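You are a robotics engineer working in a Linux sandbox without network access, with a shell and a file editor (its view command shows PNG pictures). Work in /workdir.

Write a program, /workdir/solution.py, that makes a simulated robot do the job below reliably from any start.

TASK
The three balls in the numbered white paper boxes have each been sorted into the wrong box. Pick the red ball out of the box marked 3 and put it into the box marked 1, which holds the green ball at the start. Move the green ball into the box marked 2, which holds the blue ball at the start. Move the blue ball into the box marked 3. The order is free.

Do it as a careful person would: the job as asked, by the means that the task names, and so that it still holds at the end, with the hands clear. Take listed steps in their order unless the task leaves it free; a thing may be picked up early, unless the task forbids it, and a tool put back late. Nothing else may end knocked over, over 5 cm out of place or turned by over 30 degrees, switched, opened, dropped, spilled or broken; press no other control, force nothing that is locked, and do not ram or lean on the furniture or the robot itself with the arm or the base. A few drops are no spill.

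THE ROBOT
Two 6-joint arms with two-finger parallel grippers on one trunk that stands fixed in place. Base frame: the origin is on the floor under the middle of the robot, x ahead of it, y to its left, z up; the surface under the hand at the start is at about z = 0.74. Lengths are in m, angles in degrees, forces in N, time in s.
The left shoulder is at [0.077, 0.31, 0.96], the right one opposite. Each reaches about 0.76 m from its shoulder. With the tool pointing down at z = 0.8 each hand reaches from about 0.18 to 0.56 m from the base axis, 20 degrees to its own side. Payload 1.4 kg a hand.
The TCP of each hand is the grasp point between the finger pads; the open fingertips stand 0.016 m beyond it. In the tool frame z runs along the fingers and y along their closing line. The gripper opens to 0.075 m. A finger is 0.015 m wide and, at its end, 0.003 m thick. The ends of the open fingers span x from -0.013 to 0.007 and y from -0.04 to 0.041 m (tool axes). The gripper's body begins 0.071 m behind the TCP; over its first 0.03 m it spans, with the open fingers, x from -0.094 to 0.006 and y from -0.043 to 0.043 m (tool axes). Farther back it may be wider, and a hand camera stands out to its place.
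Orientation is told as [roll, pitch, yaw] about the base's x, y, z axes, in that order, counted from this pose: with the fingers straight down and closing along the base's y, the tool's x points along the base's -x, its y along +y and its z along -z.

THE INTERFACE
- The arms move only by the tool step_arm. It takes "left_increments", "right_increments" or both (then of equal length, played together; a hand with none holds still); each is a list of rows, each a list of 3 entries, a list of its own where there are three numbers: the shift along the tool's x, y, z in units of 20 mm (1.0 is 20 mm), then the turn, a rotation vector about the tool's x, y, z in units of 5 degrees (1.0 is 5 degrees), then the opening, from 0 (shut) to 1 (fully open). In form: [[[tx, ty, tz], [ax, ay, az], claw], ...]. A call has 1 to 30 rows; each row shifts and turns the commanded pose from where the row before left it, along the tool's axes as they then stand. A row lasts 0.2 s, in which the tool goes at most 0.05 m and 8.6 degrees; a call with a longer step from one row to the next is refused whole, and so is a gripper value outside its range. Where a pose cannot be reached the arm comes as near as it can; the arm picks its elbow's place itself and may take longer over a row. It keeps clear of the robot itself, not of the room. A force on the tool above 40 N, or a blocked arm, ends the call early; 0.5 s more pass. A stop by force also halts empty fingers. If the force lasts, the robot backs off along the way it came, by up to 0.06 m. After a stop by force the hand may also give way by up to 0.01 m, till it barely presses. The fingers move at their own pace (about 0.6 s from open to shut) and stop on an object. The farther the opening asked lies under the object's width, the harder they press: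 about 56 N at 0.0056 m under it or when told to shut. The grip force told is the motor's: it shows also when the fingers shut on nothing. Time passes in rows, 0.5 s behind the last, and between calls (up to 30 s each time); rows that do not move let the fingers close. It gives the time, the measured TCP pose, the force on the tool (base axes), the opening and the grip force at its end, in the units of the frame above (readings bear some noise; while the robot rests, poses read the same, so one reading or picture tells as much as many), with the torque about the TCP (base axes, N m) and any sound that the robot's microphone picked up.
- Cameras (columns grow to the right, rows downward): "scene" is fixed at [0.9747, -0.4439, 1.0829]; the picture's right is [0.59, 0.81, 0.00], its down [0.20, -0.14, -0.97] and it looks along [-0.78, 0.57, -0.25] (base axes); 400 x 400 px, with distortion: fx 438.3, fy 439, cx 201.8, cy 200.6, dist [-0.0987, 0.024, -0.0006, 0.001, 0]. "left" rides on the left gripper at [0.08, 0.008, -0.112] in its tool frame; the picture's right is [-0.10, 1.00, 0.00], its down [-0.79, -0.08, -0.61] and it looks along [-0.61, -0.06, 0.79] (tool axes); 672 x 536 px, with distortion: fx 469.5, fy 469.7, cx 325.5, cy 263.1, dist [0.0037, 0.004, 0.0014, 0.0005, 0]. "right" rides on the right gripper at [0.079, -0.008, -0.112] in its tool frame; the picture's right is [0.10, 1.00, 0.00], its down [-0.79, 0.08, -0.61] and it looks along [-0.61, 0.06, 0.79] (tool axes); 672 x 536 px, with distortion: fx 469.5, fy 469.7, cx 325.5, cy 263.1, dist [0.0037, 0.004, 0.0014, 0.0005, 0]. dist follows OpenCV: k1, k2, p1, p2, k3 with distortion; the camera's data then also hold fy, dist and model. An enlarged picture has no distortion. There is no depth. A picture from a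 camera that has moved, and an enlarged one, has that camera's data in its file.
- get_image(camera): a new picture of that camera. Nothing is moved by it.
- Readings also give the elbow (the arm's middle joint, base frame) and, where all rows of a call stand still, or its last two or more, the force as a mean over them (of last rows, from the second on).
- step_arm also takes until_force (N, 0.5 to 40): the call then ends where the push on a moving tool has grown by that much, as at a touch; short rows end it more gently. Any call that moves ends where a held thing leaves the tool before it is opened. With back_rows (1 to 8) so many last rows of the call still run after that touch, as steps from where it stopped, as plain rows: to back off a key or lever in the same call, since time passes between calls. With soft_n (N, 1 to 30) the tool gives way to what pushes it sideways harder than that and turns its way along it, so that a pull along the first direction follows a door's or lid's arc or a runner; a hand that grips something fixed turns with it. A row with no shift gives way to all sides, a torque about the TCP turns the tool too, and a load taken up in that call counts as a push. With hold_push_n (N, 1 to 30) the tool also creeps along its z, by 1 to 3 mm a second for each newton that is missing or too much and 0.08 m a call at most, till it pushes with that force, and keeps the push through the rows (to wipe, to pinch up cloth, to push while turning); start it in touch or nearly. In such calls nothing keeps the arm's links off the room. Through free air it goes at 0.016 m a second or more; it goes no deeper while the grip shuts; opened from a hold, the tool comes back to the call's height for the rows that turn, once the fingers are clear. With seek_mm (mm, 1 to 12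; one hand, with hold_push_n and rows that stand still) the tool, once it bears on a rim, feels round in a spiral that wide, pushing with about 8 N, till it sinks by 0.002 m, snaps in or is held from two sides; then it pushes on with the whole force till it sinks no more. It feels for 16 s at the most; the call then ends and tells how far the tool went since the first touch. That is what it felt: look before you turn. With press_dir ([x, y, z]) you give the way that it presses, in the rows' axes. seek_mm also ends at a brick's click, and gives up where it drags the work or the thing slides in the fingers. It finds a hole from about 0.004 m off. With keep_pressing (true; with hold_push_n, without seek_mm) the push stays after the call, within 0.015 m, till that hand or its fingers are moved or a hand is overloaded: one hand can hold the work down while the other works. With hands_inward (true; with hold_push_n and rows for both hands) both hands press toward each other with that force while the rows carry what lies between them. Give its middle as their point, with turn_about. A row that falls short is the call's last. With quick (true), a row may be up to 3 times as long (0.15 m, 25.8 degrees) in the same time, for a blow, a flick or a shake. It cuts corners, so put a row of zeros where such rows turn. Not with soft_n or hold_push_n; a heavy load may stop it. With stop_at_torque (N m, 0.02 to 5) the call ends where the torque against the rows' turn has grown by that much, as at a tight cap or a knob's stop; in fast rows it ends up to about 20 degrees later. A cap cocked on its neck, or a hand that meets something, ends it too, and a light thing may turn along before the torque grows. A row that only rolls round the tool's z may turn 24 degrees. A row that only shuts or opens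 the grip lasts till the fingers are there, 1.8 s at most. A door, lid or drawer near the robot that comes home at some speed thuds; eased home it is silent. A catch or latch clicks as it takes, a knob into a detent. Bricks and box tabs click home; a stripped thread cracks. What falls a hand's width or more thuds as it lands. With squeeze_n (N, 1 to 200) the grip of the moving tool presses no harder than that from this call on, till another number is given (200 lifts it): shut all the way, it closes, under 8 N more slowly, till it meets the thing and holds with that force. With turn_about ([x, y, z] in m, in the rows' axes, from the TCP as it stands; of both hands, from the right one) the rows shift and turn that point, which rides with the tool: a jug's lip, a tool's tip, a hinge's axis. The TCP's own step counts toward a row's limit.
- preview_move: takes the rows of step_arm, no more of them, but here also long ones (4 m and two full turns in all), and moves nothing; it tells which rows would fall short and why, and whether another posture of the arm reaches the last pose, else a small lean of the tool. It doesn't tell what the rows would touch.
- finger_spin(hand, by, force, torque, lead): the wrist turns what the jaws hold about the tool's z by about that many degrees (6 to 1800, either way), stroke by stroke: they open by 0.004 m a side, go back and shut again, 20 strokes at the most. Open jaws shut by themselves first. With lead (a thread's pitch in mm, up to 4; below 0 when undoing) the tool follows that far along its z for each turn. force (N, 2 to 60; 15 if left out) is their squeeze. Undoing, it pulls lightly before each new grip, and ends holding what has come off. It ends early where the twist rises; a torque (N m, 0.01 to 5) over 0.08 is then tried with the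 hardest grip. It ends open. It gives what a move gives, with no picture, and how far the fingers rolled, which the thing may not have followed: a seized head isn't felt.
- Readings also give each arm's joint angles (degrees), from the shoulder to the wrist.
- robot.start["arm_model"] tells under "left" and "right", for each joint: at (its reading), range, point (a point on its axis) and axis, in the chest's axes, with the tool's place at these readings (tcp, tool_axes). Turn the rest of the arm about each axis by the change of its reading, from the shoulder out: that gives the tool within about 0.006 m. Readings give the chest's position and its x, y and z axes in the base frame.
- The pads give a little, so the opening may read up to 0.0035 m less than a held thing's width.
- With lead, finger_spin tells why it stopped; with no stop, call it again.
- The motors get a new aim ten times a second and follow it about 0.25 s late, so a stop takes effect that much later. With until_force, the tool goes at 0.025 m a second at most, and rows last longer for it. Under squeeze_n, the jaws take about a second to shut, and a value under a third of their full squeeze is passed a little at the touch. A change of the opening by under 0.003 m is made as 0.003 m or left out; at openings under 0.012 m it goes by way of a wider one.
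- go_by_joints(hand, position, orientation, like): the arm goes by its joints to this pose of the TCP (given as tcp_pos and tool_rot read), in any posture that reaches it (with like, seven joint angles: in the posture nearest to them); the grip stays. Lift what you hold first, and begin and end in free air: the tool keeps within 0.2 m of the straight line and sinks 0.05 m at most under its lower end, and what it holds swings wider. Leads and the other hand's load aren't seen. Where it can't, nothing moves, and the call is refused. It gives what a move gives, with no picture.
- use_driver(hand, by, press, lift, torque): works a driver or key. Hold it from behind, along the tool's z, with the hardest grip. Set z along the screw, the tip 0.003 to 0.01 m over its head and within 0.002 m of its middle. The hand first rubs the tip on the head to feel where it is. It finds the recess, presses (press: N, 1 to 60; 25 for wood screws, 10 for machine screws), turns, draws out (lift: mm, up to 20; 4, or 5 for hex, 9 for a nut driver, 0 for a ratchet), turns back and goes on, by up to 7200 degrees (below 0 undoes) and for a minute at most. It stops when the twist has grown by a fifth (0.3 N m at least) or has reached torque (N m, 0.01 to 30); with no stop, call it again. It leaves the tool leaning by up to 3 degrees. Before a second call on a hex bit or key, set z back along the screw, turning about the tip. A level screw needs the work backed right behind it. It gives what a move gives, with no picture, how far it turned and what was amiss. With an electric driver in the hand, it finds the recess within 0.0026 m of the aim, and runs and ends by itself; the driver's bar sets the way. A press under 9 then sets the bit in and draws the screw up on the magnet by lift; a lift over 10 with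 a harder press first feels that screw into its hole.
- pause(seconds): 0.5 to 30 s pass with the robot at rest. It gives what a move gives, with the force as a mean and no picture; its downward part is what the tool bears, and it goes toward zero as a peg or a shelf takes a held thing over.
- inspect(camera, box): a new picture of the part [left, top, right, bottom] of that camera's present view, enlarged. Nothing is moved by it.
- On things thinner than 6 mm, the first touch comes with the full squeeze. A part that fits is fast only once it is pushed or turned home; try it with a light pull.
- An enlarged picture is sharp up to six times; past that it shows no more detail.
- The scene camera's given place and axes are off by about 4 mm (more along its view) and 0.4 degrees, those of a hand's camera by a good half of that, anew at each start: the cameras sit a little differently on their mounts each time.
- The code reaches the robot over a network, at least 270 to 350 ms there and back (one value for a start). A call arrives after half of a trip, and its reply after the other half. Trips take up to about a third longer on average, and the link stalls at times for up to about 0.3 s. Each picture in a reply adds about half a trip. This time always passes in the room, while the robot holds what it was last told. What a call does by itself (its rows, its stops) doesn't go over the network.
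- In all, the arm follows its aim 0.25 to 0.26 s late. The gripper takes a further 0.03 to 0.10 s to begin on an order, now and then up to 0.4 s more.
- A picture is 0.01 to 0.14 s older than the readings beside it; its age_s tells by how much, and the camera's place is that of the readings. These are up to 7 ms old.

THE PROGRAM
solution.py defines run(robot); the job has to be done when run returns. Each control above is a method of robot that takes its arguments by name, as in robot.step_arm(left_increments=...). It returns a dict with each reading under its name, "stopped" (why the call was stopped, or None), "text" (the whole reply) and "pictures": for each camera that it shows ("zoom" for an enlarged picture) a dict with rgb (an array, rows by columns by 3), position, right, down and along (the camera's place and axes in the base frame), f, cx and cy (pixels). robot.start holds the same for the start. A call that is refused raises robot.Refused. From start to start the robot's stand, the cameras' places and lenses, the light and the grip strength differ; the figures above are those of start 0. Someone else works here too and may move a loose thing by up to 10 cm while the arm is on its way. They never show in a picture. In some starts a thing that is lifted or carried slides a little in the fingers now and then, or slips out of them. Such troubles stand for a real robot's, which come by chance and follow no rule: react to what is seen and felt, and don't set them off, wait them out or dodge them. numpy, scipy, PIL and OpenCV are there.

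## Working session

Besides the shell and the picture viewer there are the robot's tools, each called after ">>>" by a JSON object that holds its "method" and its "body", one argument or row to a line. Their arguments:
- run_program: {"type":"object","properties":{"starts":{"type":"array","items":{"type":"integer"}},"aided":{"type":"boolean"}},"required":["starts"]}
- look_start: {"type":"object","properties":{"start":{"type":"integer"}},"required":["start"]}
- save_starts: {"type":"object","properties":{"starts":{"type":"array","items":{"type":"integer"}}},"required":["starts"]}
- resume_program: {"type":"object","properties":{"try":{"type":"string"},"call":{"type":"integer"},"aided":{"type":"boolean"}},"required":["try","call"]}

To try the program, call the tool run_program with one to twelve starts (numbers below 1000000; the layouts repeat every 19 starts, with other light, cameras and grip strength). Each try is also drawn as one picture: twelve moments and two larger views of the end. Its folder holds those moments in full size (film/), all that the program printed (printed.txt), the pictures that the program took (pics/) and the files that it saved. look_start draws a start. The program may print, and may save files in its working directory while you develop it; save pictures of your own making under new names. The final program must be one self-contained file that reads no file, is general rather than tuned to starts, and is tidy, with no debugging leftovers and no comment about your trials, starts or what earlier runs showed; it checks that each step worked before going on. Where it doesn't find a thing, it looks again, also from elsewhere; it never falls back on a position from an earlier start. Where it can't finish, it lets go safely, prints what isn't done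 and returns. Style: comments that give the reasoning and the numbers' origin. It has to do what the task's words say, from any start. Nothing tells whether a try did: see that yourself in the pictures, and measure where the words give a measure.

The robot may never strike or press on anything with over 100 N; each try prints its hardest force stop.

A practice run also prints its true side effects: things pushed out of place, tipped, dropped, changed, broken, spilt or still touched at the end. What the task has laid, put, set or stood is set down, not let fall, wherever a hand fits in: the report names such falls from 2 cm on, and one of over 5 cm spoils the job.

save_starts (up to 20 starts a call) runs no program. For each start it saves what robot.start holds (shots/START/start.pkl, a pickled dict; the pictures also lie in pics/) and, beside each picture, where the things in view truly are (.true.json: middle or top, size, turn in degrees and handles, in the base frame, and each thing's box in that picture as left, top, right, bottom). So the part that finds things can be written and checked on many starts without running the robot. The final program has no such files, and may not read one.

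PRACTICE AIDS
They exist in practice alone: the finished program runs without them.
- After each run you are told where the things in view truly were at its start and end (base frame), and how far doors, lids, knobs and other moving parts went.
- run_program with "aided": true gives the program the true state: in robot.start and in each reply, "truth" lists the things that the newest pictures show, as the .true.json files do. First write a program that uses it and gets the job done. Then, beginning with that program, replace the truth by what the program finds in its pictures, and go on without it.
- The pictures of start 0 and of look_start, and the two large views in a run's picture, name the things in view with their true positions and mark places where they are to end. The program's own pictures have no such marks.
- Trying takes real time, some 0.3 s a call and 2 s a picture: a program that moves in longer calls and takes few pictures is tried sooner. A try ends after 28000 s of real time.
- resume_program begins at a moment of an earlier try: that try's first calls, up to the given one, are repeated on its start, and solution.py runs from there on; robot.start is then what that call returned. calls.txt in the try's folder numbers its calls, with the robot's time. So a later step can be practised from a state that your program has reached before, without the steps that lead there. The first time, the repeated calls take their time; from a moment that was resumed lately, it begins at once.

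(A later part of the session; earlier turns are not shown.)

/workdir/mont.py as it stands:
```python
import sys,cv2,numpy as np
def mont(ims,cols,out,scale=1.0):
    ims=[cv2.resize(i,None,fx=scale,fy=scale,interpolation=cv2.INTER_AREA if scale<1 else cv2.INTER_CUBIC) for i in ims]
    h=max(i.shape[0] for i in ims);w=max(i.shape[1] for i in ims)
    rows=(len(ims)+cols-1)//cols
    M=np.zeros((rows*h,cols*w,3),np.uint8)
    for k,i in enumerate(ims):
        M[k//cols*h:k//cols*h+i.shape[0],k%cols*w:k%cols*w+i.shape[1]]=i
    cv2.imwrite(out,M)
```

```bash
cd /workdir; cat > an0.py <<'E'
import pickle,json,numpy as np,cv2
from scipy.optimize import least_squares
from scipy.spatial.transform import Rotation as Ro
def Rc(p): return np.array([p['right'],p['down'],p['along']]).T
def proj(p,X,R=None,c=None):
    R=Rc(p) if R is None else R; c=p['position'] if c is None else c
    K=np.array([[p['f'],0,p['cx']],[0,p.get('fy',p['f']),p['cy']],[0,0,1]])
    Y=(np.atleast_2d(X)-c)@R
    return cv2.projectPoints(Y,np.zeros(3),np.zeros(3),K,np.array(p.get('dist',np.zeros(5)),float))[0][:,0]
if __name__=='__main__':
  for s in range(19):
    st=pickle.load(open(f'shots/{s}/start.pkl','rb'))
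    for cam in ('right','scene'):
        p=st['pictures'][cam]
        th=[t for t in json.load(open(f'shots/{s}/pics/000_{cam}.true.json'))['things'] if t['name']=='ball']
        if not th: continue
        X=np.array([t['centre'] for t in th]);u=np.array([[(t['box'][0]+t['box'][2])/2,(t['box'][1]+t['box'][3])/2] for t in th])
        print(s,cam,np.round(u-proj(p,X),0).tolist(), p['f'],p['cx'],p['cy'],p['rgb'].shape)
E
python3 an0.py; python3 -c "
from mont import *
ims=[cv2.imread(f'shots/{s}/pics/000_scene.png')[y:y+200,x:x+200] for s,x,y in ((6,20,40),(10,60,10),(2,0,0),(15,0,0),(0,0,0),(18,0,10))]
ims=[np.clip(255*(i/255.)**0.55,0,255).astype(np.uint8) for i in ims]
mont(ims,3,'/tmp/a.png',2.5)"
```

```text
0 right [[-15.0, -27.0], [-12.0, -18.0], [-18.0, -23.0]] 469.5 325.5 263.1 (536, 672, 3)Traceback (most recent call last):
  File "/workdir/an0.py", line 17, in <module>
    X=np.array([t['centre'] for t in th]);u=np.array([[(t['box'][0]+t['box'][2])/2,(t['box'][1]+t['box'][3])/2] for t in th])
                                                        ~^^^^^^^
KeyError: 'box'
```

View /tmp/a.png

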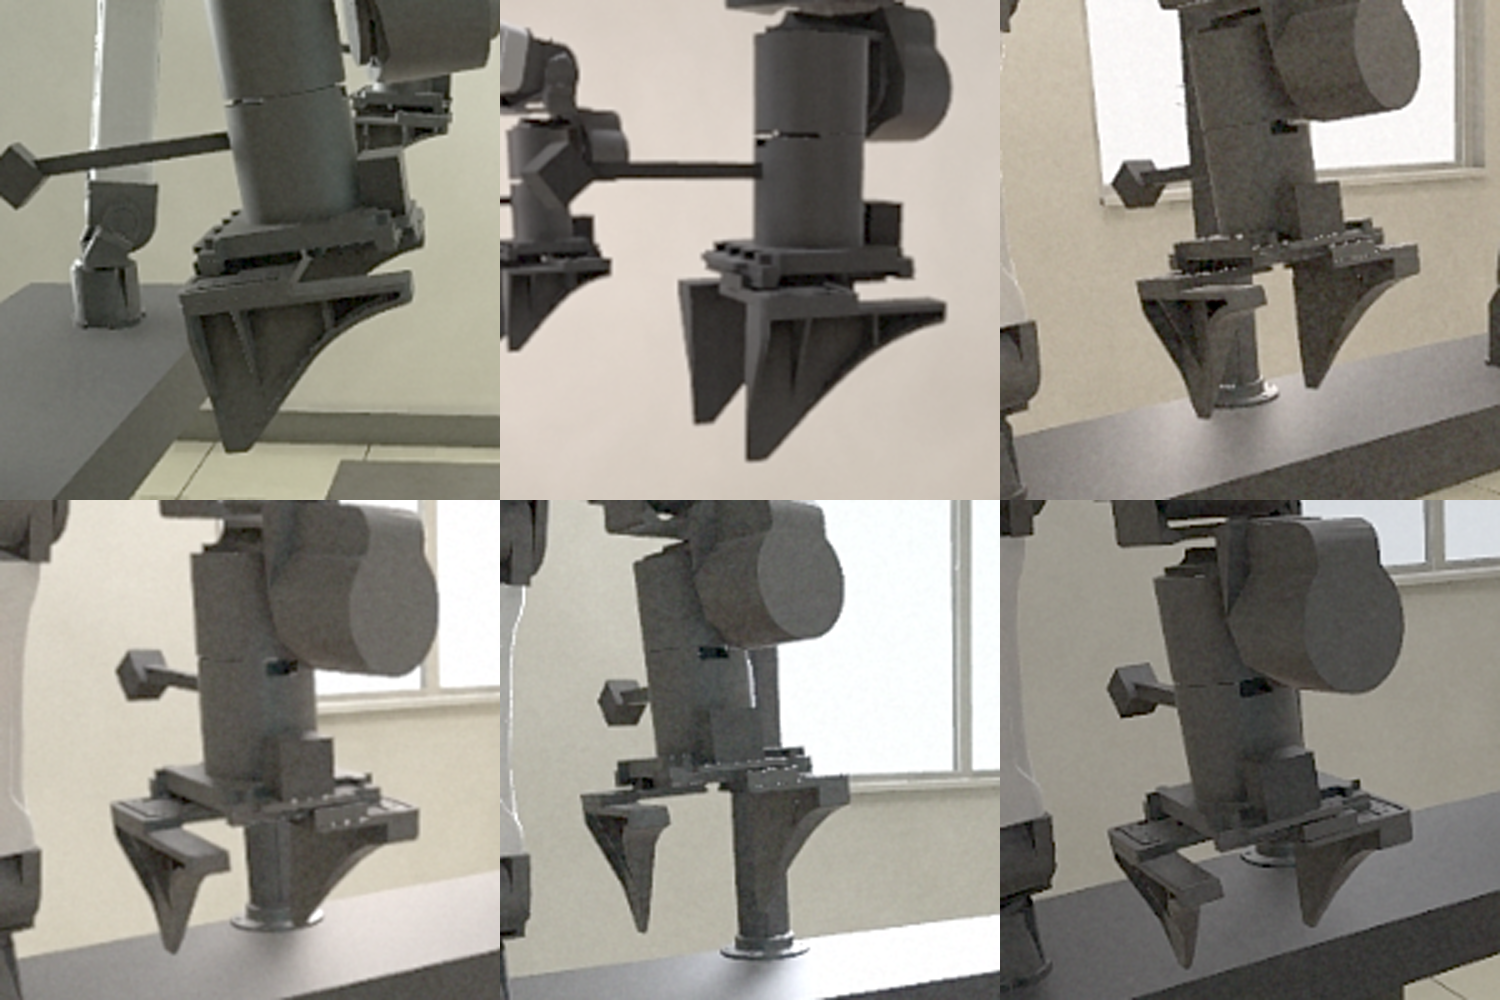

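```bash
cd /workdir; sed -i "s/if t\['name'\]=='ball'\]/if t['name']=='ball' and 'box' in t]/" an0.py; python3 an0.py; cat shots/0/pics/000_scene.true.json
```

```text
0 right [[-15.0, -27.0], [-12.0, -18.0], [-18.0, -23.0]] 469.5 325.5 263.1 (536, 672, 3)
0 scene [[1.0, -1.0]] 438.3 201.8 200.6 (400, 400, 3)
1 right [[38.0, 7.0], [33.0, -2.0]] 469.5 325.5 263.1 (536, 672, 3)
1 scene [[1.0, -3.0], [1.0, -3.0], [0.0, -3.0]] 482.0 201.8 200.6 (400, 400, 3)
2 right [[-2.0, -45.0], [-4.0, -39.0], [-1.0, -45.0]] 469.5 325.5 263.1 (536, 672, 3)
2 scene [[1.0, -4.0], [0.0, -3.0], [1.0, -5.0]] 431.3 201.8 200.6 (400, 400, 3)
3 right [[0.0, -0.0], [1.0, -9.0], [13.0, -5.0]] 469.5 325.5 263.1 (536, 672, 3)
3 scene [[-2.0, -3.0], [-2.0, -3.0], [-2.0, -3.0]] 482.0 201.8 200.6 (400, 400, 3)
4 right [[-18.0, -14.0], [-17.0, -20.0], [-13.0, -15.0]] 469.5 325.5 263.1 (536, 672, 3)
4 scene [[2.0, 0.0], [3.0, -0.0], [3.0, 0.0]] 482.0 201.8 200.6 (400, 400, 3)
5 right [[-3.0, -7.0], [-1.0, -5.0], [-3.0, -5.0]] 469.5 325.5 263.1 (536, 672, 3)
5 scene [[2.0, 2.0], [2.0, 1.0], [2.0, 1.0]] 471.6 201.8 200.6 (400, 400, 3)
6 right [[-16.0, -34.0], [-13.0, -42.0], [-2.0, -35.0]] 469.5 325.5 263.1 (536, 672, 3)
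6 scene [[-1.0, -2.0], [0.0, 1.0]] 462.2 201.8 200.6 (400, 400, 3)
7 right [[-10.0, 8.0], [-4.0, -3.0], [2.0, 8.0]] 469.5 325.5 263.1 (536, 672, 3)
7 scene [[-1.0, 5.0], [-2.0, 6.0], [-2.0, 5.0]] 430.5 201.8 200.6 (400, 400, 3)
8 right [[-4.0, -2.0], [0.0, 1.0]] 469.5 325.5 263.1 (536, 672, 3)
8 scene [[0.0, 1.0], [-0.0, 1.0], [-0.0, 1.0]] 482.0 201.8 200.6 (400, 400, 3)
9 right [[5.0, -9.0], [9.0, -5.0]] 469.5 325.5 263.1 (536, 672, 3)
9 scene [[-2.0, -3.0], [-3.0, -2.0], [-3.0, -3.0]] 482.0 201.8 200.6 (400, 400, 3)
10 right [[0.0, 12.0], [-1.0, 9.0]] 469.5 325.5 263.1 (536, 672, 3)
10 scene [[-0.0, 1.0], [-1.0, 0.0]] 453.6 201.8 200.6 (400, 400, 3)
11 right [[15.0, 6.0], [11.0, 4.0], [14.0, 3.0]] 469.5 325.5 263.1 (536, 672, 3)
11 scene [[2.0, 2.0], [2.0, 2.0], [1.0, 2.0]] 482.0 201.8 200.6 (400, 400, 3)
12 right [[-6.0, 3.0], [-4.0, -1.0], [0.0, 2.0]] 469.5 325.5 263.1 (536, 672, 3)
12 scene [[-2.0, 2.0], [-3.0, 2.0], [-2.0, 2.0]] 436.3 201.8 200.6 (400, 400, 3)
13 right [[-4.0, -1.0], [-5.0, 1.0]] 469.5 325.5 263.1 (536, 672, 3)
13 scene [[1.0, 4.0], [1.0, 4.0], [1.0, 3.0]] 443.5 201.8 200.6 (400, 400, 3)
14 right [[-23.0, -16.0], [-19.0, -19.0], [-15.0, -15.0]] 469.5 325.5 263.1 (536, 672, 3)
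14 scene [[2.0, 2.0], [2.0, 3.0], [2.0, 2.0]] 426.8 201.8 200.6 (400, 400, 3)
15 right [[7.0, 14.0], [7.0, 16.0], [3.0, 15.0]] 469.5 325.5 263.1 (536, 672, 3)
15 scene [[-1.0, -2.0], [-2.0, -0.0]] 437.8 201.8 200.6 (400, 400, 3)
16 right [[8.0, 3.0], [8.0, 2.0]] 469.5 325.5 263.1 (536, 672, 3)
16 scene [[0.0, 1.0], [1.0, 1.0], [1.0, 1.0]] 482.0 201.8 200.6 (400, 400, 3)
17 right [[5.0, 15.0], [9.0, 17.0]] 469.5 325.5 263.1 (536, 672, 3)
17 scene [[1.0, 1.0], [-0.0, 1.0], [-0.0, 1.0]] 445.6 201.8 200.6 (400, 400, 3)
18 right [[-15.0, -35.0], [-13.0, -28.0], [-15.0, -37.0]] 469.5 325.5 263.1 (536, 672, 3)
18 scene [[0.0, 0.0], [0.0, -0.0], [0.0, -1.0]] 429.5 201.8 200.6 (400, 400, 3)
{"time_s": 0.0, "things": [{"name": "ball", "centre": [0.52, 0.06, 0.749], "size": [0.015, 0.015, 0.015], "yaw": -90.0, "tilt": 0, "foot_top_z": [0.742, 0.757]}, {"name": "paper box", "centre": [0.522, -0.116, 0.763], "size": [0.119, 0.123, 0.047], "yaw": -90.0, "tilt": 0, "foot_top_z": [0.74, 0.787], "box": [143, 284, 257, 365]}, {"name": "ball", "centre": [0.52, -0.12, 0.749], "size": [0.015, 0.015, 0.015], "yaw": -90.0, "tilt": 0, "foot_top_z": [0.742, 0.757], "box": [192, 325, 202, 335]}, {"name": "paper box", "centre": [0.382, -0.035, 0.764], "size": [0.117, 0.118, 0.048], "yaw": -90.0, "tilt": 0, "foot_top_z": [0.74, 0.788], "box": [151, 247, 235, 293]}, {"name": "ball", "centre": [0.38, -0.03, 0.749], "size": [0.015, 0.015, 0.015], "yaw": -90.0, "tilt": 0, "foot_top_z": [0.742, 0.757]}, {"name": "paper box", "centre": [0.523, 0.055, 0.764], "size": [0.121, 0.116, 0.048], "yaw": -90.0, "tilt": 0, "foot_top_z": [0.74, 0.788], "box": [239, 257, 333, 324]}, {"name": "plastic bag", "centre": [0.634, -0.374, 0.886], "corners": [[0.714, -0.475, 0.89], [0.657, -0.231, 0.888], [0.611, -0.269, 0.886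], [0.582, -0.489, 0.883]], "top_z": 0.913, "box": [-3, 285, 181, 407]}, {"name": "insulating tape roll", "centre": [0.663, -0.202, 0.749], "size": [0.063, 0.063, 0.019], "yaw": -90.0, "tilt": 0, "foot_top_z": [0.74, 0.759], "box": [204, 384, 240, 400]}, {"name": "whiteboard marker", "centre": [0.692, -0.271, 0.749], "size": [0.018, 0.018, 0.121], "yaw": -76.0, "tilt": 90, "foot_top_z": [0.737, 0.76]}]}
```

View /workdir/shots/11/pics/000_right.png

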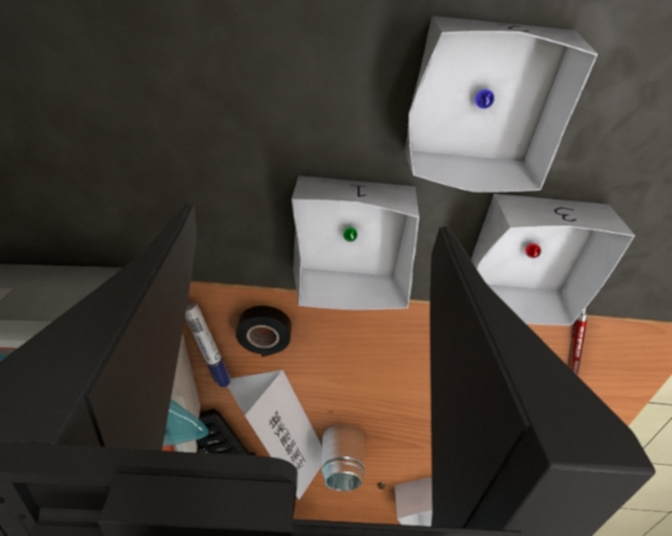

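```bash
cd /workdir; cat > solution.py <<'E'
import numpy as np, pickle
from scipy.spatial.transform import Rotation as Ro
DOWN=np.diag([-1.,1,-1])
def R_of(rpy): return Ro.from_euler('xyz',rpy,degrees=True).as_matrix()@DOWN
LOG=[]
def rows_to(p0,R0,p1,R1,g,step=0.03,turn=6.):
    rv=Ro.from_matrix(R0.T@R1).as_rotvec()
    n=max(1,int(np.ceil(max(np.linalg.norm(p1-p0)/step,np.degrees(np.linalg.norm(rv))/turn))))
    rows=[];R=R0
    for i in range(n):
        rows.append([(R.T@(p1-p0)/n/0.02).tolist(),(np.degrees(rv)/n/5).tolist(),g])
        R=R@Ro.from_rotvec(rv/n).as_matrix()
    return rows
def run(robot):
    s=robot.start
    p=np.array(s['right_tcp_pos']);R=R_of(s['right_tool_rot'])
    def rec(tag,r):
        LOG.append((tag,p.copy(),R.copy(),r))
        print(tag,'t',r.get('time'),'cmd',p.round(4),'err',((np.array(r['right_tcp_pos'])-p)*1000).round(1),r['right_tool_rot'],'F',r['right_force'],r['right_gripper_width'],r['right_joint angles'],list(r.get('pictures',{})),r['stopped'])
    def go(tag,p1,rpy,g=1.,**k):
        nonlocal p,R
        p1=np.array(p1,float);R1=R_of(rpy)
        rows=rows_to(p,R,p1,R1,g,**k)
        r=robot.step_arm(right_increments=rows);p,R=p1,R1;rec(tag,r);return r
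    r=robot.inspect(camera='scene',box=[20,40,220,240]);LOG.append(('z',p,R,r));print(r['text']);print({k:v for k,v in r['pictures']['zoom'].items() if k!='rgb'},r['pictures']['zoom']['rgb'].shape)
    for i in range(2):
        r=robot.step_arm(right_increments=[[[0,0,0],[0,0,0],1.]]);rec('zero',r)
    print(r['text']); print(r.keys())
    go('survey',[0.33,-0.08,1.0],[0,0,0])
    r=robot.pause(seconds=1);rec('pause',r)
    go('hover',[0.52,-0.17,0.84],[0,-15,15],0.45)
    r=robot.pause(seconds=1);rec('pause',r)
    for i in range(4): go('x+',p+[0.002,0,0],[0,-15,15],0.45)
    for i in range(4): go('x-',p-[0.002,0,0],[0,-15,15],0.45)
    for i in range(4): go('z-',p-[0,0,0.002],[0,-15,15],0.45)
    for i in range(4): go('y+',p+[0,0.002,0],[0,-15,15],0.45)
    r=robot.inspect(camera='right',box=[220,100,440,300]);LOG.append(('z',p,R,r));print({k:v for k,v in r['pictures']['zoom'].items() if k!='rgb'},r['pictures']['zoom']['rgb'].shape)
    r=robot.get_image(camera='right');print(r['text'],r.keys());LOG.append(('img',p,R,r))
    r=robot.preview_move(right_increments=rows_to(p,R,np.array([0.57,0.06,0.8]),R_of([0,-20,30]),1.));print(r)
    go('up',[0.4,-0.15,0.95],[0,0,0],0.)
    pickle.dump(LOG,open('log.pkl','wb'))
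E
```

```text
(no output)
```

>>> {"method": "run_program", "body": {
  "starts": [6],
  "aided": true
}}

```text
start 6: the program ran to its end; ended at 31 s after 27 calls; force stops 0; side effects: none; picture: runs/002_start6/film.png
truly, at the start (base frame, m): ball middle [0.52, 0.01, 0.749], turned -90.0 degrees; paper box middle [0.522, -0.166, 0.763], turned -90.0 degrees; ball middle [0.52, -0.17, 0.749], turned -90.0 degrees; paper box middle [0.382, -0.085, 0.764], turned -90.0 degrees; ball middle [0.38, -0.08, 0.749], turned -90.0 degrees; paper box middle [0.523, 0.005, 0.764], turned -90.0 degrees; large gear wheel middle [0.622, -0.385, 0.825], turned -90.0 degrees; plastic bag middle [0.634, -0.424, 0.886]; insulating tape roll middle [0.663, -0.252, 0.749], turned -90.0 degrees; whiteboard marker middle [0.692, -0.321, 0.749], turned -76.0 degrees
truly, at the end (base frame, m): ball middle [0.52, 0.01, 0.749], turned -90.0 degrees; paper box middle [0.522, -0.166, 0.763], turned -90.0 degrees; ball middle [0.52, -0.17, 0.749], turned -90.0 degrees; paper box middle [0.382, -0.085, 0.764], turned -90.0 degrees; ball middle [0.38, -0.08, 0.749], turned -90.0 degrees; paper box middle [0.523, 0.005, 0.764], turned -90.0 degrees; insulating tape roll middle [0.663, -0.252, 0.749], turned -90.0 degrees; large gear wheel middle [0.622, -0.385, 0.825], turned -90.0 degrees; plastic bag middle [0.634, -0.424, 0.886]; whiteboard marker middle [0.692, -0.321, 0.749], turned -76.0 degrees; ballpoint pen middle [0.659, 0.113, 0.745], turned 108.0 degrees; small model wheel middle [0.725, -0.403, 0.831], turned -90.0 degrees; marker cap middle [0.746, -0.309, 0.748], turned -76.0 degrees
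truly, parts that move: control key slides from 0 (shut) to 3 (open) mm: -0 at the start, -0 to -0 on the way, -0 at the end; shift key slides from 0 (shut) to 3 (open) mm: -0 at the start, -0 to -0 on the way, -0 at the end
: -90.0, 'tilt': 0, 'foot_top_z': [0.742, 0.757]}, {'name': 'paper box', 'centre': [0.522, -0.166, 0.763], 'size': [0.119, 0.123, 0.047], 'yaw': -90.0, 'tilt': 0, 'foot_top_z': [0.74, 0.787]}, {'name': 'ball', 'centre': [0.52, -0.17, 0.749], 'size': [0.015, 0.015, 0.015], 'yaw': -90.0, 'tilt': 0, 'foot_top_z': [0.742, 0.757]}, {'name': 'paper box', 'centre': [0.382, -0.085, 0.764], 'size': [0.117, 0.118, 0.048], 'yaw': -90.0, 'tilt': 0, 'foot_top_z': [0.74, 0.788]}, {'name': 'ball', 'centre': [0.38, -0.08, 0.749], 'size': [0.015, 0.015, 0.015], 'yaw': -90.0, 'tilt': 0, 'foot_top_z': [0.742, 0.757]}, {'name': 'paper box', 'centre': [0.523, 0.005, 0.764], 'size': [0.121, 0.116, 0.048], 'yaw': -90.0, 'tilt': 0, 'foot_top_z': [0.74, 0.788]}, {'name': 'insulating tape roll', 'centre': [0.663, -0.252, 0.749], 'size': [0.063, 0.063, 0.019], 'yaw': -90.0, 'tilt': 0, 'foot_top_z': [0.74, 0.759]}, {'name': 'large gear wheel', 'centre': [0.622, -0.385, 0.825], 'size': [0.03, 0.03, 0.006], 'yaw': -90.0, 'tilt': 0, 'foot_top_z': [0.822, 0.828]}, {'name': 'whiteboard marker', 'centre': [0.692, -0.321, 0.749], 'size': [0.018, 0.018, 0.121], 'yaw': -76.0, 'tilt': 90, 'foot_top_z': [0.737, 0.76]}, {'name': 'marker cap', 'centre': [0.746, -0.309, 0.748], 'size': [0.021, 0.019, 0.042], 'yaw': -76.0, 'tilt': 90, 'foot_top_z': [0.736, 0.761]}, {'name': 'plastic bag', 'centre': [0.634, -0.424, 0.886], 'corners': [[0.714, -0.525, 0.89], [0.657, -0.281, 0.888], [0.611, -0.319, 0.886], [0.582, -0.539, 0.883]], 'top_z': 0.913}, {'name': 'ballpoint pen', 'centre': [0.659, 0.113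, 0.745], 'size': [0.013, 0.01, 0.127], 'yaw': 108.0, 'tilt': 90, 'foot_top_z': [0.738, 0.751]}, {'name': 'folded desk sign', 'centre': [0.856, -0.231, 0.77], 'size': [0.211, 0.082, 0.06], 'yaw': -159.0, 'tilt': 0, 'foot_top_z': [0.74, 0.8]}, {'name': 'turned aluminium cup', 'centre': [0.88, -0.137, 0.774], 'size': [0.059, 0.059, 0.068], 'yaw': -90.0, 'tilt': 0, 'foot_top_z': [0.74, 0.808]}, {'name': 'control key', 'centre': [0.858, -0.325, 0.759], 'handles': [[0.857, -0.325, 0.762]], 'moves': 'slides', 'axis': [0.09, 0.05, -0.99], 'now': -0.0, 'shut_open': [0.0, 0.003]}, {'name': 'shift key', 'centre': [0.878, -0.325, 0.761], 'handles': [[0.878, -0.325, 0.764]], 'moves': 'slides', 'axis': [0.09, 0.05, -0.99], 'now': -0.0, 'shut_open': [0.0, 0.003]}], 'pictures': {}}
up t 31.0 cmd [ 0.4  -0.15  0.95] err [ 0.9 -3.  -6.2] [-0.8, 0.8, 0.2] F [3.9, 1.0, -0.4] 0.0 [21.1, 33.1, 0.0, 70.1, 77.8, 90.4, 21.0] [] None
```

```bash
cd /workdir; ls -R runs | head -70; cut -c1-260 runs/002_start6/printed.txt | head -90; cat runs/002_start6/calls.txt | cut -c1-150 | head -8
```

```text
runs:
002_start6

runs/002_start6:
calls.txt
film
film.png
log.pkl
pics
printed.txt
solution.py

runs/002_start6/film:
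00_0s.png
01_6s.png
02_6s.png
03_12s.png
04_12s.png
05_17s.png
06_17s.png
07_22s.png
08_22s.png
09_28s.png
10_28s.png
11_31s.png

runs/002_start6/pics:
000_left.json
000_left.png
000_right.json
000_right.png
000_scene.json
000_scene.png
001_zoom.json
001_zoom.png
029_zoom.json
029_zoom.png
030_right.json
030_right.png
1.95 times; it has an f, cx and cy of its own
{'position': array([ 0.4755, -0.7297,  1.175 ]), 'right': array([0.9967, 0.0815, 0.    ]), 'down': array([ 0.0296, -0.3617, -0.9318]), 'along': array([-0.0759,  0.9287, -0.3629]), 'f': 900.4, 'cx': 364.2, 'cy': 321.4, 'age_s': 0.078} (400, 400, 3)
zero t 1.4 cmd [ 0.331  -0.214   0.9808] err [ 0.2 -0.2  0. ] [0.0, 0.2, -0.1] F [0.8, 0.1, -0.3] 0.0749 [15.2, 12.1, 0.0, 91.1, 77.0, 90.0, 15.3] [] None
zero t 2.5 cmd [ 0.331  -0.214   0.9808] err [ 0.2 -0.2  0. ] [0.0, 0.2, -0.1] F [0.5, -0.6, -0.3] 0.0749 [15.2, 12.1, 0.0, 91.1, 77.0, 90.0, 15.3] [] None
time: 2.5
left_tcp_pos: [0.285, 0.4254, 0.9764]
left_tool_rot: [0.4, 0.4, 0.0]
left_force: [0.0, 0.4, 0.3]
left_mean force: [0.17, 0.16, -0.06]
left_wrist_torque: [-0.01, -0.03, 0.04]
left_gripper_width: 0.0749
left_finger_force: 0.1
left_joint angles: [-24.7, 5.6, 0.0, 99.7, 75.0, 90.6, -24.7]
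left_elbow: [0.1011, 0.319, 1.2231]
right_tcp_pos: [0.3312, -0.2142, 0.9808]
right_tool_rot: [0.0, 0.2, -0.1]
right_force: [0.5, -0.6, -0.3]
right_mean force: [0.0, -0.24, -0.18]
right_wrist_torque: [0.0, 0.0, -0.03]
right_gripper_width: 0.0749
right_finger_force: 0.0
right_joint angles: [15.2, 12.1, 0.0, 91.1, 77.0, 90.0, 15.3]
right_elbow: [0.132, -0.28, 1.2182]
right joints allow a turn about the tool's z of: [100.0, -140.0]
chest position: [-0.0001, -0.0001, 0.9599]
chest axes: [[1.0, 0.0, 0.0], [0.0, 1.0, 0.0], [0.0, 0.0, 1.0]]
dict_keys(['stopped', 'text', 'time', 'left_tcp_pos', 'left_tool_rot', 'left_force', 'left_mean force', 'left_wrist_torque', 'left_gripper_width', 'left_finger_force', 'left_joint angles', 'left_elbow', 'right_tcp_pos', 'right_tool_rot', 'right_force', 'right_
survey t 4.3 cmd [ 0.33 -0.08  1.  ] err [-1.3 -1.2  0.8] [0.4, 0.1, 0.2] F [0.6, -1.0, -1.3] 0.0749 [34.9, 25.3, 0.0, 68.8, 85.8, 89.6, 34.7] [] None
pause t 6.1 cmd [ 0.33 -0.08  1.  ] err [-1.1 -1.1  0.8] [0.4, 0.1, 0.2] F [-2.9, -3.2, -2.5] 0.0749 [34.9, 25.3, 0.0, 68.7, 85.8, 89.7, 34.7] [] None
hover t 9.0 cmd [ 0.52 -0.17  0.84] err [-0.4  2.2  1. ] [-0.1, -15.1, 14.9] F [8.4, 1.5, 0.2] 0.0331 [16.1, 46.8, 0.0, 69.9, 48.3, 90.4, 1.1] [] None
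pause t 10.8 cmd [ 0.52 -0.17  0.84] err [0.2 2.2 0.7] [-0.2, -15.2, 14.9] F [1.2, 0.2, 0.5] 0.0331 [16.1, 46.8, 0.0, 69.9, 48.1, 90.5, 1.1] [] None
x+ t 11.8 cmd [ 0.522 -0.17   0.84 ] err [-1.2  1.   0.8] [-0.1, -15.2, 14.9] F [-4.9, -1.0, -0.5] 0.0331 [15.9, 46.9, 0.0, 69.7, 48.2, 90.4, 1.0] [] None
x+ t 12.9 cmd [ 0.524 -0.17   0.84 ] err [-0.9  1.8  3. ] [-0.1, -15.5, 14.9] F [-5.5, -0.5, 0.3] 0.0331 [15.9, 47.0, 0.0, 69.0, 48.4, 90.4, 1.0] [] None
x+ t 13.9 cmd [ 0.526 -0.17   0.84 ] err [0.3 1.5 3. ] [-0.1, -15.6, 14.8] F [-6.1, -0.7, -0.7] 0.0331 [15.8, 47.7, 0.0, 67.9, 48.8, 90.4, 1.0] [] None
x+ t 15.0 cmd [ 0.528 -0.17   0.84 ] err [-0.2  1.5  2.2] [-0.1, -15.6, 14.8] F [-12.0, -1.6, -0.5] 0.0331 [15.8, 48.1, 0.0, 67.3, 49.0, 90.4, 0.9] [] None
x- t 16.0 cmd [ 0.526 -0.17   0.84 ] err [2.2 1.  2.4] [-0.1, -15.7, 14.8] F [-1.1, 0.8, 0.7] 0.0331 [15.7, 48.1, 0.0, 67.2, 49.0, 90.4, 0.9] [] None
x- t 17.1 cmd [ 0.524 -0.17   0.84 ] err [ 1.   0.8 -0.3] [-0.1, -15.2, 14.8] F [2.5, 0.4, -0.2] 0.0331 [15.7, 48.0, 0.0, 68.1, 48.8, 90.4, 0.9] [] None
x- t 18.1 cmd [ 0.522 -0.17   0.84 ] err [ 0.5  0.3 -3. ] [-0.2, -14.8, 14.9] F [7.3, 2.5, 0.6] 0.0331 [15.8, 47.9, 0.0, 68.9, 48.4, 90.4, 0.9] [] None
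x- t 19.2 cmd [ 0.52 -0.17  0.84] err [-1.7 -1.  -7.2] [-0.2, -14.1, 14.9] F [5.5, 2.0, -0.5] 0.0331 [15.8, 47.7, 0.0, 70.0, 48.1, 90.4, 0.9] [] None
z- t 20.2 cmd [ 0.52  -0.17   0.838] err [-1.3 -0.9 -5.9] [-0.2, -14.3, 14.9] F [6.1, 1.8, -0.4] 0.0331 [15.8, 47.7, 0.0, 70.2, 47.8, 90.4, 0.9] [] None
z- t 21.4 cmd [ 0.52  -0.17   0.836] err [-0.6 -0.5 -3.5] [-0.2, -14.5, 14.9] F [6.0, 1.3, 1.5] 0.0331 [15.8, 47.7, 0.0, 70.2, 47.6, 90.4, 0.9] [] None
z- t 22.4 cmd [ 0.52  -0.17   0.834] err [-0.3 -0.6 -3.2] [-0.1, -14.6, 14.9] F [4.8, 1.7, -0.2] 0.0331 [15.8, 47.7, 0.0, 70.6, 47.1, 90.4, 0.9] [] None
z- t 23.4 cmd [ 0.52  -0.17   0.832] err [ 0.4  0.  -1.7] [-0.1, -14.9, 14.9] F [4.1, 1.7, 0.9] 0.0331 [15.8, 47.7, 0.0, 70.7, 46.7, 90.4, 0.9] [] None
y+ t 24.5 cmd [ 0.52  -0.168  0.832] err [ 0.4 -1.4 -1.6] [-0.1, -14.9, 15.0] F [3.4, 1.2, 1.1] 0.0331 [15.9, 47.7, 0.0, 70.7, 46.8, 90.4, 0.9] [] None
y+ t 25.6 cmd [ 0.52  -0.166  0.832] err [ 0.1 -2.8 -1.4] [-0.1, -14.9, 15.0] F [-1.0, -0.3, -0.9] 0.0331 [16.0, 47.7, 0.0, 70.6, 46.8, 90.4, 0.9] [] None
y+ t 26.6 cmd [ 0.52  -0.164  0.832] err [-0.1 -3.4 -1.4] [-0.1, -14.9, 15.0] F [-2.1, -1.0, 0.3] 0.0331 [16.1, 47.7, 0.0, 70.6, 46.8, 90.4, 1.1] [] None
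y+ t 27.6 cmd [ 0.52  -0.162  0.832] err [-0.7 -3.  -1.3] [0.0, -14.9, 15.1] F [-3.4, -1.9, -0.7] 0.0331 [16.4, 47.7, 0.0, 70.6, 46.8, 90.4, 1.3] [] None
{'position': array([ 0.4195, -0.1995,  0.9186]), 'right': array([-0.3512,  0.9359, -0.026 ]), 'down': array([0.5619, 0.2329, 0.7938]), 'along': array([ 0.7489,  0.2642, -0.6077]), 'f': 1261.4, 'cx': 324.1, 'cy': 438.4, 'age_s': 0.087} (538, 672, 3)
taken dict_keys(['stopped', 'text', 'taken', 'truth', 'pictures'])
{'stopped': None, 'text': "right hand would fall short: row 5, 6, 7, 8 (row 5: the arm can't take that pose from this posture; short by 0.005 m and 0.0 degrees; no clear posture reaches the last pose from here; it does with the tool turned by [15.0, -26.0, 0.0
up t 31.0 cmd [ 0.4  -0.15  0.95] err [ 0.9 -3.  -6.2] [-0.8, 0.8, 0.2] F [3.9, 1.0, -0.4] 0.0 [21.1, 33.1, 0.0, 70.1, 77.8, 90.4, 21.0] [] None
1 0.2 s inspect
2 1.4 s step_arm
3 2.5 s step_arm
4 4.3 s step_arm
5 6.1 s pause
6 9.0 s step_arm
7 10.8 s pause
8 11.8 s step_arm
```

View /workdir/runs/002_start6/pics/030_right.png

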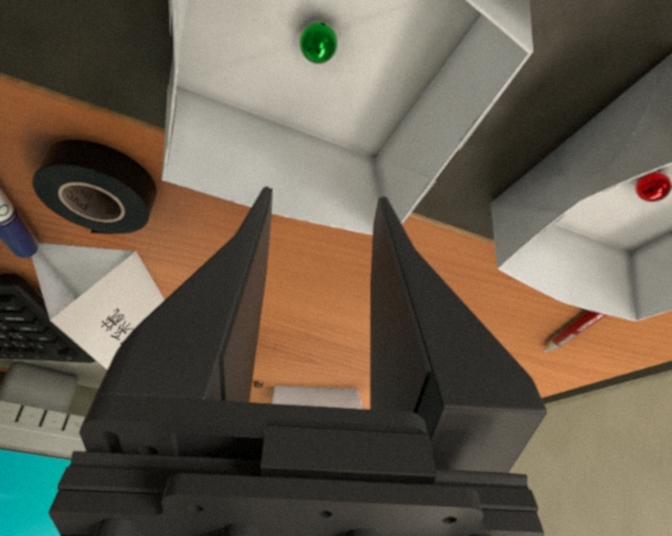

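View /workdir/runs/002_start6/pics/029_zoom.png

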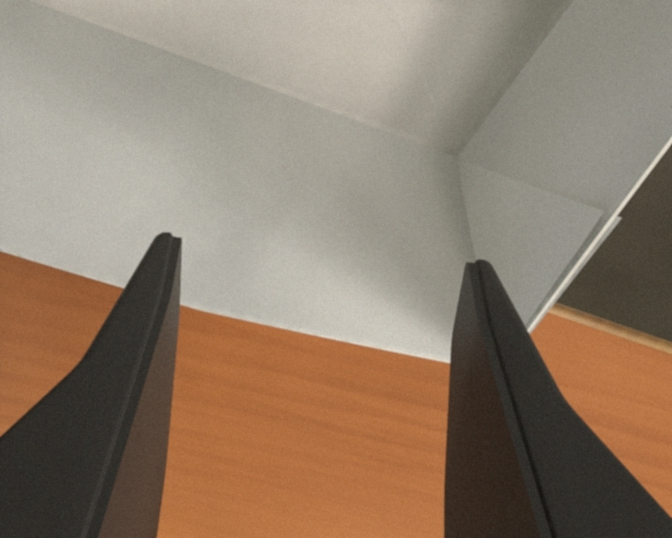

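View /workdir/runs/002_start6/pics/001_zoom.png

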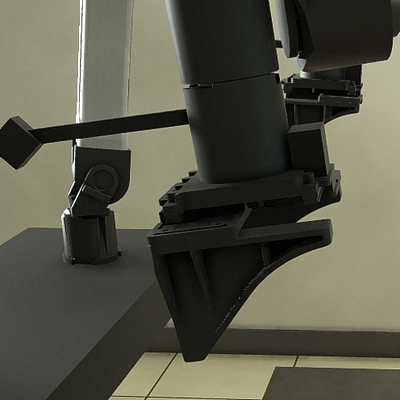

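```bash
cd /workdir; cat > an1.py <<'E'
import pickle,numpy as np
from an0 import *
from scipy.spatial.transform import Rotation as Ro
DOWN=np.diag([-1.,1,-1])
def R_of(rpy): return Ro.from_euler('xyz',rpy,degrees=True).as_matrix()@DOWN
L=pickle.load(open('runs/002_start6/log.pkl','rb'))
z=L[0][3]['pictures']['zoom']; p,R=L[0][1],L[0][2]
def ray(z,u,v): return Rc(z)@np.array([(u-z['cx'])/z['f'],(v-z['cy'])/z['f'],1])
for (u,v,y) in [(186,361,-.04),(203,360,-.04),(228,325,-.04),(255,284,-.04),(275,265,-.04),(300,252,-.04),(330,243,-.05),(331,222,-.05),(152,250,-.06),(20,116,-.008),(0,145,-.008),(20,168,-.008),(42,140,-.008),(190,118,0)]:
    d=R.T@ray(z,u,v);o=R.T@(z['position']-p);t=(y-o[1])/d[1];print(u,v,((o+t*d)*1000).round(0))
print('hand cam')
im=[l for l in L if l[0]=='img'][0][3]['pictures']['right']; zz=[l for l in L if l[0]=='z'][1][3]['pictures']['zoom']
last=[l for l in L if l[0]=='y+'][-1][3];p=np.array(last['right_tcp_pos']);R=R_of(last['right_tool_rot'])
print('cam in tool',R.T@(im['position']-p),(R.T@Rc(im)).T.round(4))
for (z,u,v,x) in [(zz,165,233,.005),(zz,181,238,.005),(zz,467,263,.005),(zz,485,260,.005),(zz,80,362,.005),(zz,567,400,.005),(im,135,325,.005),(im,90,400,.005),(im,515,355,.005),(im,545,410,.005),(im,225,400,.005),(im,425,400,.005)]:
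    d=R.T@ray(z,u,v);o=R.T@(z['position']-p);t=(x-o[0])/d[0];print(u,v,((o+t*d)*1000).round(1))
for s in range(8):
    st=pickle.load(open(f'shots/{s}/start.pkl','rb'))
    for h in('right','left'):
        im=st['pictures'][h];p=np.array(st[h+'_tcp_pos']);R=R_of(st[h+'_tool_rot'])
        print(s,h,(R.T@(im['position']-p)).round(4),(R.T@Rc(im)).T.round(3).ravel(),im['f'])
E
python3 an1.py
```

```text
186 361 [ -0. -40.  20.]
203 360 [-11. -40.  19.]
228 325 [-27. -40.  -4.]
255 284 [-44. -40. -29.]
275 265 [-55. -40. -41.]
300 252 [-70. -40. -49.]
330 243 [-88. -50. -57.]
331 222 [-88. -50. -69.]
152 250 [  8. -60. -54.]
20 116 [  96.   -8. -116.]
0 145 [111.  -8. -99.]
20 168 [100.  -8. -86.]
42 140 [  85.   -8. -102.]
190 118 [  -1.    0. -115.]
hand cam
cam in tool [ 0.07917243 -0.00721391 -0.11202453] [[ 9.880e-02  9.951e-01  6.000e-04]
 [-7.870e-01  7.850e-02 -6.120e-01]
 [-6.090e-01  6.000e-02  7.908e-01]]
165 233 [  5.  -19.1  21.9]
181 238 [  5.  -17.1  21. ]
467 263 [ 5.  17.3 21.1]
485 260 [ 5.  19.6 22.2]
80 362 [  5.  -24.9  -6.2]
567 400 [ 5.  25.4 -5.9]
135 325 [  5.  -40.1 -42.1]
90 400 [  5.  -42.  -60.9]
515 355 [  5.   41.7 -43.2]
545 410 [  5.   43.2 -57.1]
225 400 [  5.  -18.4 -59.2]
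425 400 [  5.   19.4 -56.5]
0 right [ 0.0788 -0.008  -0.1122] [ 0.098  0.995  0.    -0.788  0.077 -0.611 -0.608  0.059  0.792] 469.5
0 left [ 0.0787  0.0072 -0.1113] [-0.098  0.995  0.001 -0.787 -0.077 -0.612 -0.609 -0.06   0.791] 469.5
1 right [ 0.0804 -0.0081 -0.1121] [ 0.097  0.995 -0.001 -0.787  0.076 -0.612 -0.609  0.06   0.791] 469.5
1 left [ 0.0801  0.0079 -0.1114] [-0.098  0.995 -0.001 -0.787 -0.079 -0.612 -0.609 -0.059  0.791] 469.5
2 right [ 0.0789 -0.008  -0.1125] [ 0.096  0.995  0.001 -0.788  0.076 -0.611 -0.608  0.058  0.792] 469.5
2 left [ 0.079   0.0077 -0.1119] [-0.1    0.995  0.001 -0.787 -0.078 -0.611 -0.608 -0.062  0.791] 469.5
3 right [ 0.0796 -0.0083 -0.1122] [ 0.098  0.995  0.    -0.788  0.077 -0.611 -0.608  0.06   0.792] 469.5
3 left [ 0.0796  0.0067 -0.1112] [-0.097  0.995  0.001 -0.788 -0.076 -0.611 -0.608 -0.06   0.792] 469.5
4 right [ 0.0799 -0.0085 -0.1122] [ 0.096  0.995 -0.001 -0.787  0.075 -0.613 -0.61   0.06   0.79 ] 469.5
4 left [ 0.0798  0.007  -0.1116] [-0.099  0.995 -0.    -0.787 -0.078 -0.612 -0.609 -0.06   0.791] 469.5
5 right [ 0.0797 -0.0084 -0.1121] [ 0.097  0.995  0.    -0.787  0.077 -0.612 -0.609  0.059  0.791] 469.5
5 left [ 0.0798  0.0073 -0.1117] [-0.097  0.995 -0.    -0.787 -0.077 -0.613 -0.61  -0.059  0.79 ] 469.5
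6 right [ 0.0793 -0.0076 -0.1121] [ 0.1    0.995  0.    -0.787  0.079 -0.613 -0.61   0.061  0.79 ] 469.5
6 left [ 0.0792  0.0083 -0.1115] [-0.095  0.995 -0.    -0.787 -0.076 -0.612 -0.609 -0.058  0.791] 469.5
7 right [ 0.0802 -0.008  -0.1122] [ 0.097  0.995  0.    -0.787  0.077 -0.613 -0.61   0.059  0.79 ] 469.5
7 left [ 0.08    0.008  -0.1116] [-0.098  0.995  0.001 -0.787 -0.077 -0.613 -0.609 -0.061  0.79 ] 469.5
```

```bash
cd /workdir; cat > base_dev.py <<'E'
import numpy as np, pickle, cv2
from scipy.spatial.transform import Rotation as Ro
DOWN=np.diag([-1.,1,-1])
def R_of(rpy): return Ro.from_euler('xyz',rpy,degrees=True).as_matrix()@DOWN
def Rc(p): return np.array([p['right'],p['down'],p['along']]).T
def rows_to(p0,R0,p1,R1,g,step=0.03,turn=6.):
    rv=Ro.from_matrix(R0.T@R1).as_rotvec()
    n=max(1,int(np.ceil(max(np.linalg.norm(p1-p0)/step,np.degrees(np.linalg.norm(rv))/turn))))
    rows=[];R=R0
    for i in range(n):
        rows.append([(R.T@(p1-p0)/n/0.02).tolist(),(np.degrees(rv)/n/5).tolist(),g])
        R=R@Ro.from_rotvec(rv/n).as_matrix()
    return rows
def orient(b,r4=0.515):
    d=b[:2]-np.array([0.06,-0.3]);yaw=np.degrees(np.arctan2(d[1],d[0]))
    for th in range(10,45):
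        t=np.radians(th)
        if np.linalg.norm(d)-0.248*np.sin(t)+0.0445*np.cos(t)<r4: break
    return th,yaw
E
cat base_dev.py > solution.py; cat >> solution.py <<'E'
def run(robot):
    LOG=[];st={'r':robot.start}
    def pose(h='right'): return np.array(st['r'][h+'_tcp_pos']),R_of(st['r'][h+'_tool_rot'])
    def go(p1,R1,g,h='right',n=1):
        for i in range(n):
            st['r']=robot.step_arm(**{h+'_increments':rows_to(*pose(h),np.array(p1,float),R1,g)})
            if st['r']['stopped']: print('STOP',st['r']['stopped'])
    def truth(r):
        return [t for t in r.get('truth',[]) if t['name'] in('ball','paper box')]
    def snap(tag,X=None):
        r=robot.get_image(camera='right');LOG.append((tag,st['r'],r))
        print(tag,st['r']['time'],st['r']['right_tcp_pos'],st['r']['right_tool_rot'],[(t['name'][0],t['centre']) for t in truth(r)])
        for t in truth(r):
            if t['name']=='ball' and X is not None and np.linalg.norm(np.array(t['centre'])-X)<0.03:
                p=r['pictures']['right'];Y=Rc(p).T@(X-p['position']);u,v=Y[0]/Y[2]*p['f']+p['cx'],Y[1]/Y[2]*p['f']+p['cy']
                u=np.clip(u,112,560);v=np.clip(v,90,446)
                z=robot.inspect(camera='right',box=[int(u-112),int(v-89),int(u+112),int(v+89)]);LOG.append((tag+'z',st['r'],z))
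        return r
    LOG.append(('start',robot.start,robot.start))
    if pose('left')[0][1]<0.3: go([0.27,0.38,1.0],DOWN,1.,'left')
    go([0.33,-0.06,1.02],R_of([0,0,0]),1.)
    r=snap('survey')
    go([0.33,-0.06,1.02],R_of([0,0,0]),0.)
    r=snap('survey0')
    balls=sorted([np.array(t['centre']) for t in truth(r) if t['name']=='ball'],key=lambda b:b[1])
    for b in balls:
        th,yaw=orient(b);R=R_of([0,-th,yaw]);print(b,th,yaw)
        for h,back in ((0.16,0.07),(0.10,0.03),(0.06,0.0)):
            go(b+[0,0,h]-R@[0,0,0.01]-back*np.array([np.cos(np.radians(yaw)),np.sin(np.radians(yaw)),0]),R,0.4,n=2)
            snap('h%.2f'%h,b)
        go(pose()[0]+[0,0,0.02],R,0.4)
    pickle.dump(LOG,open('log.pkl','wb'))
E
```

```text
(no output)
```

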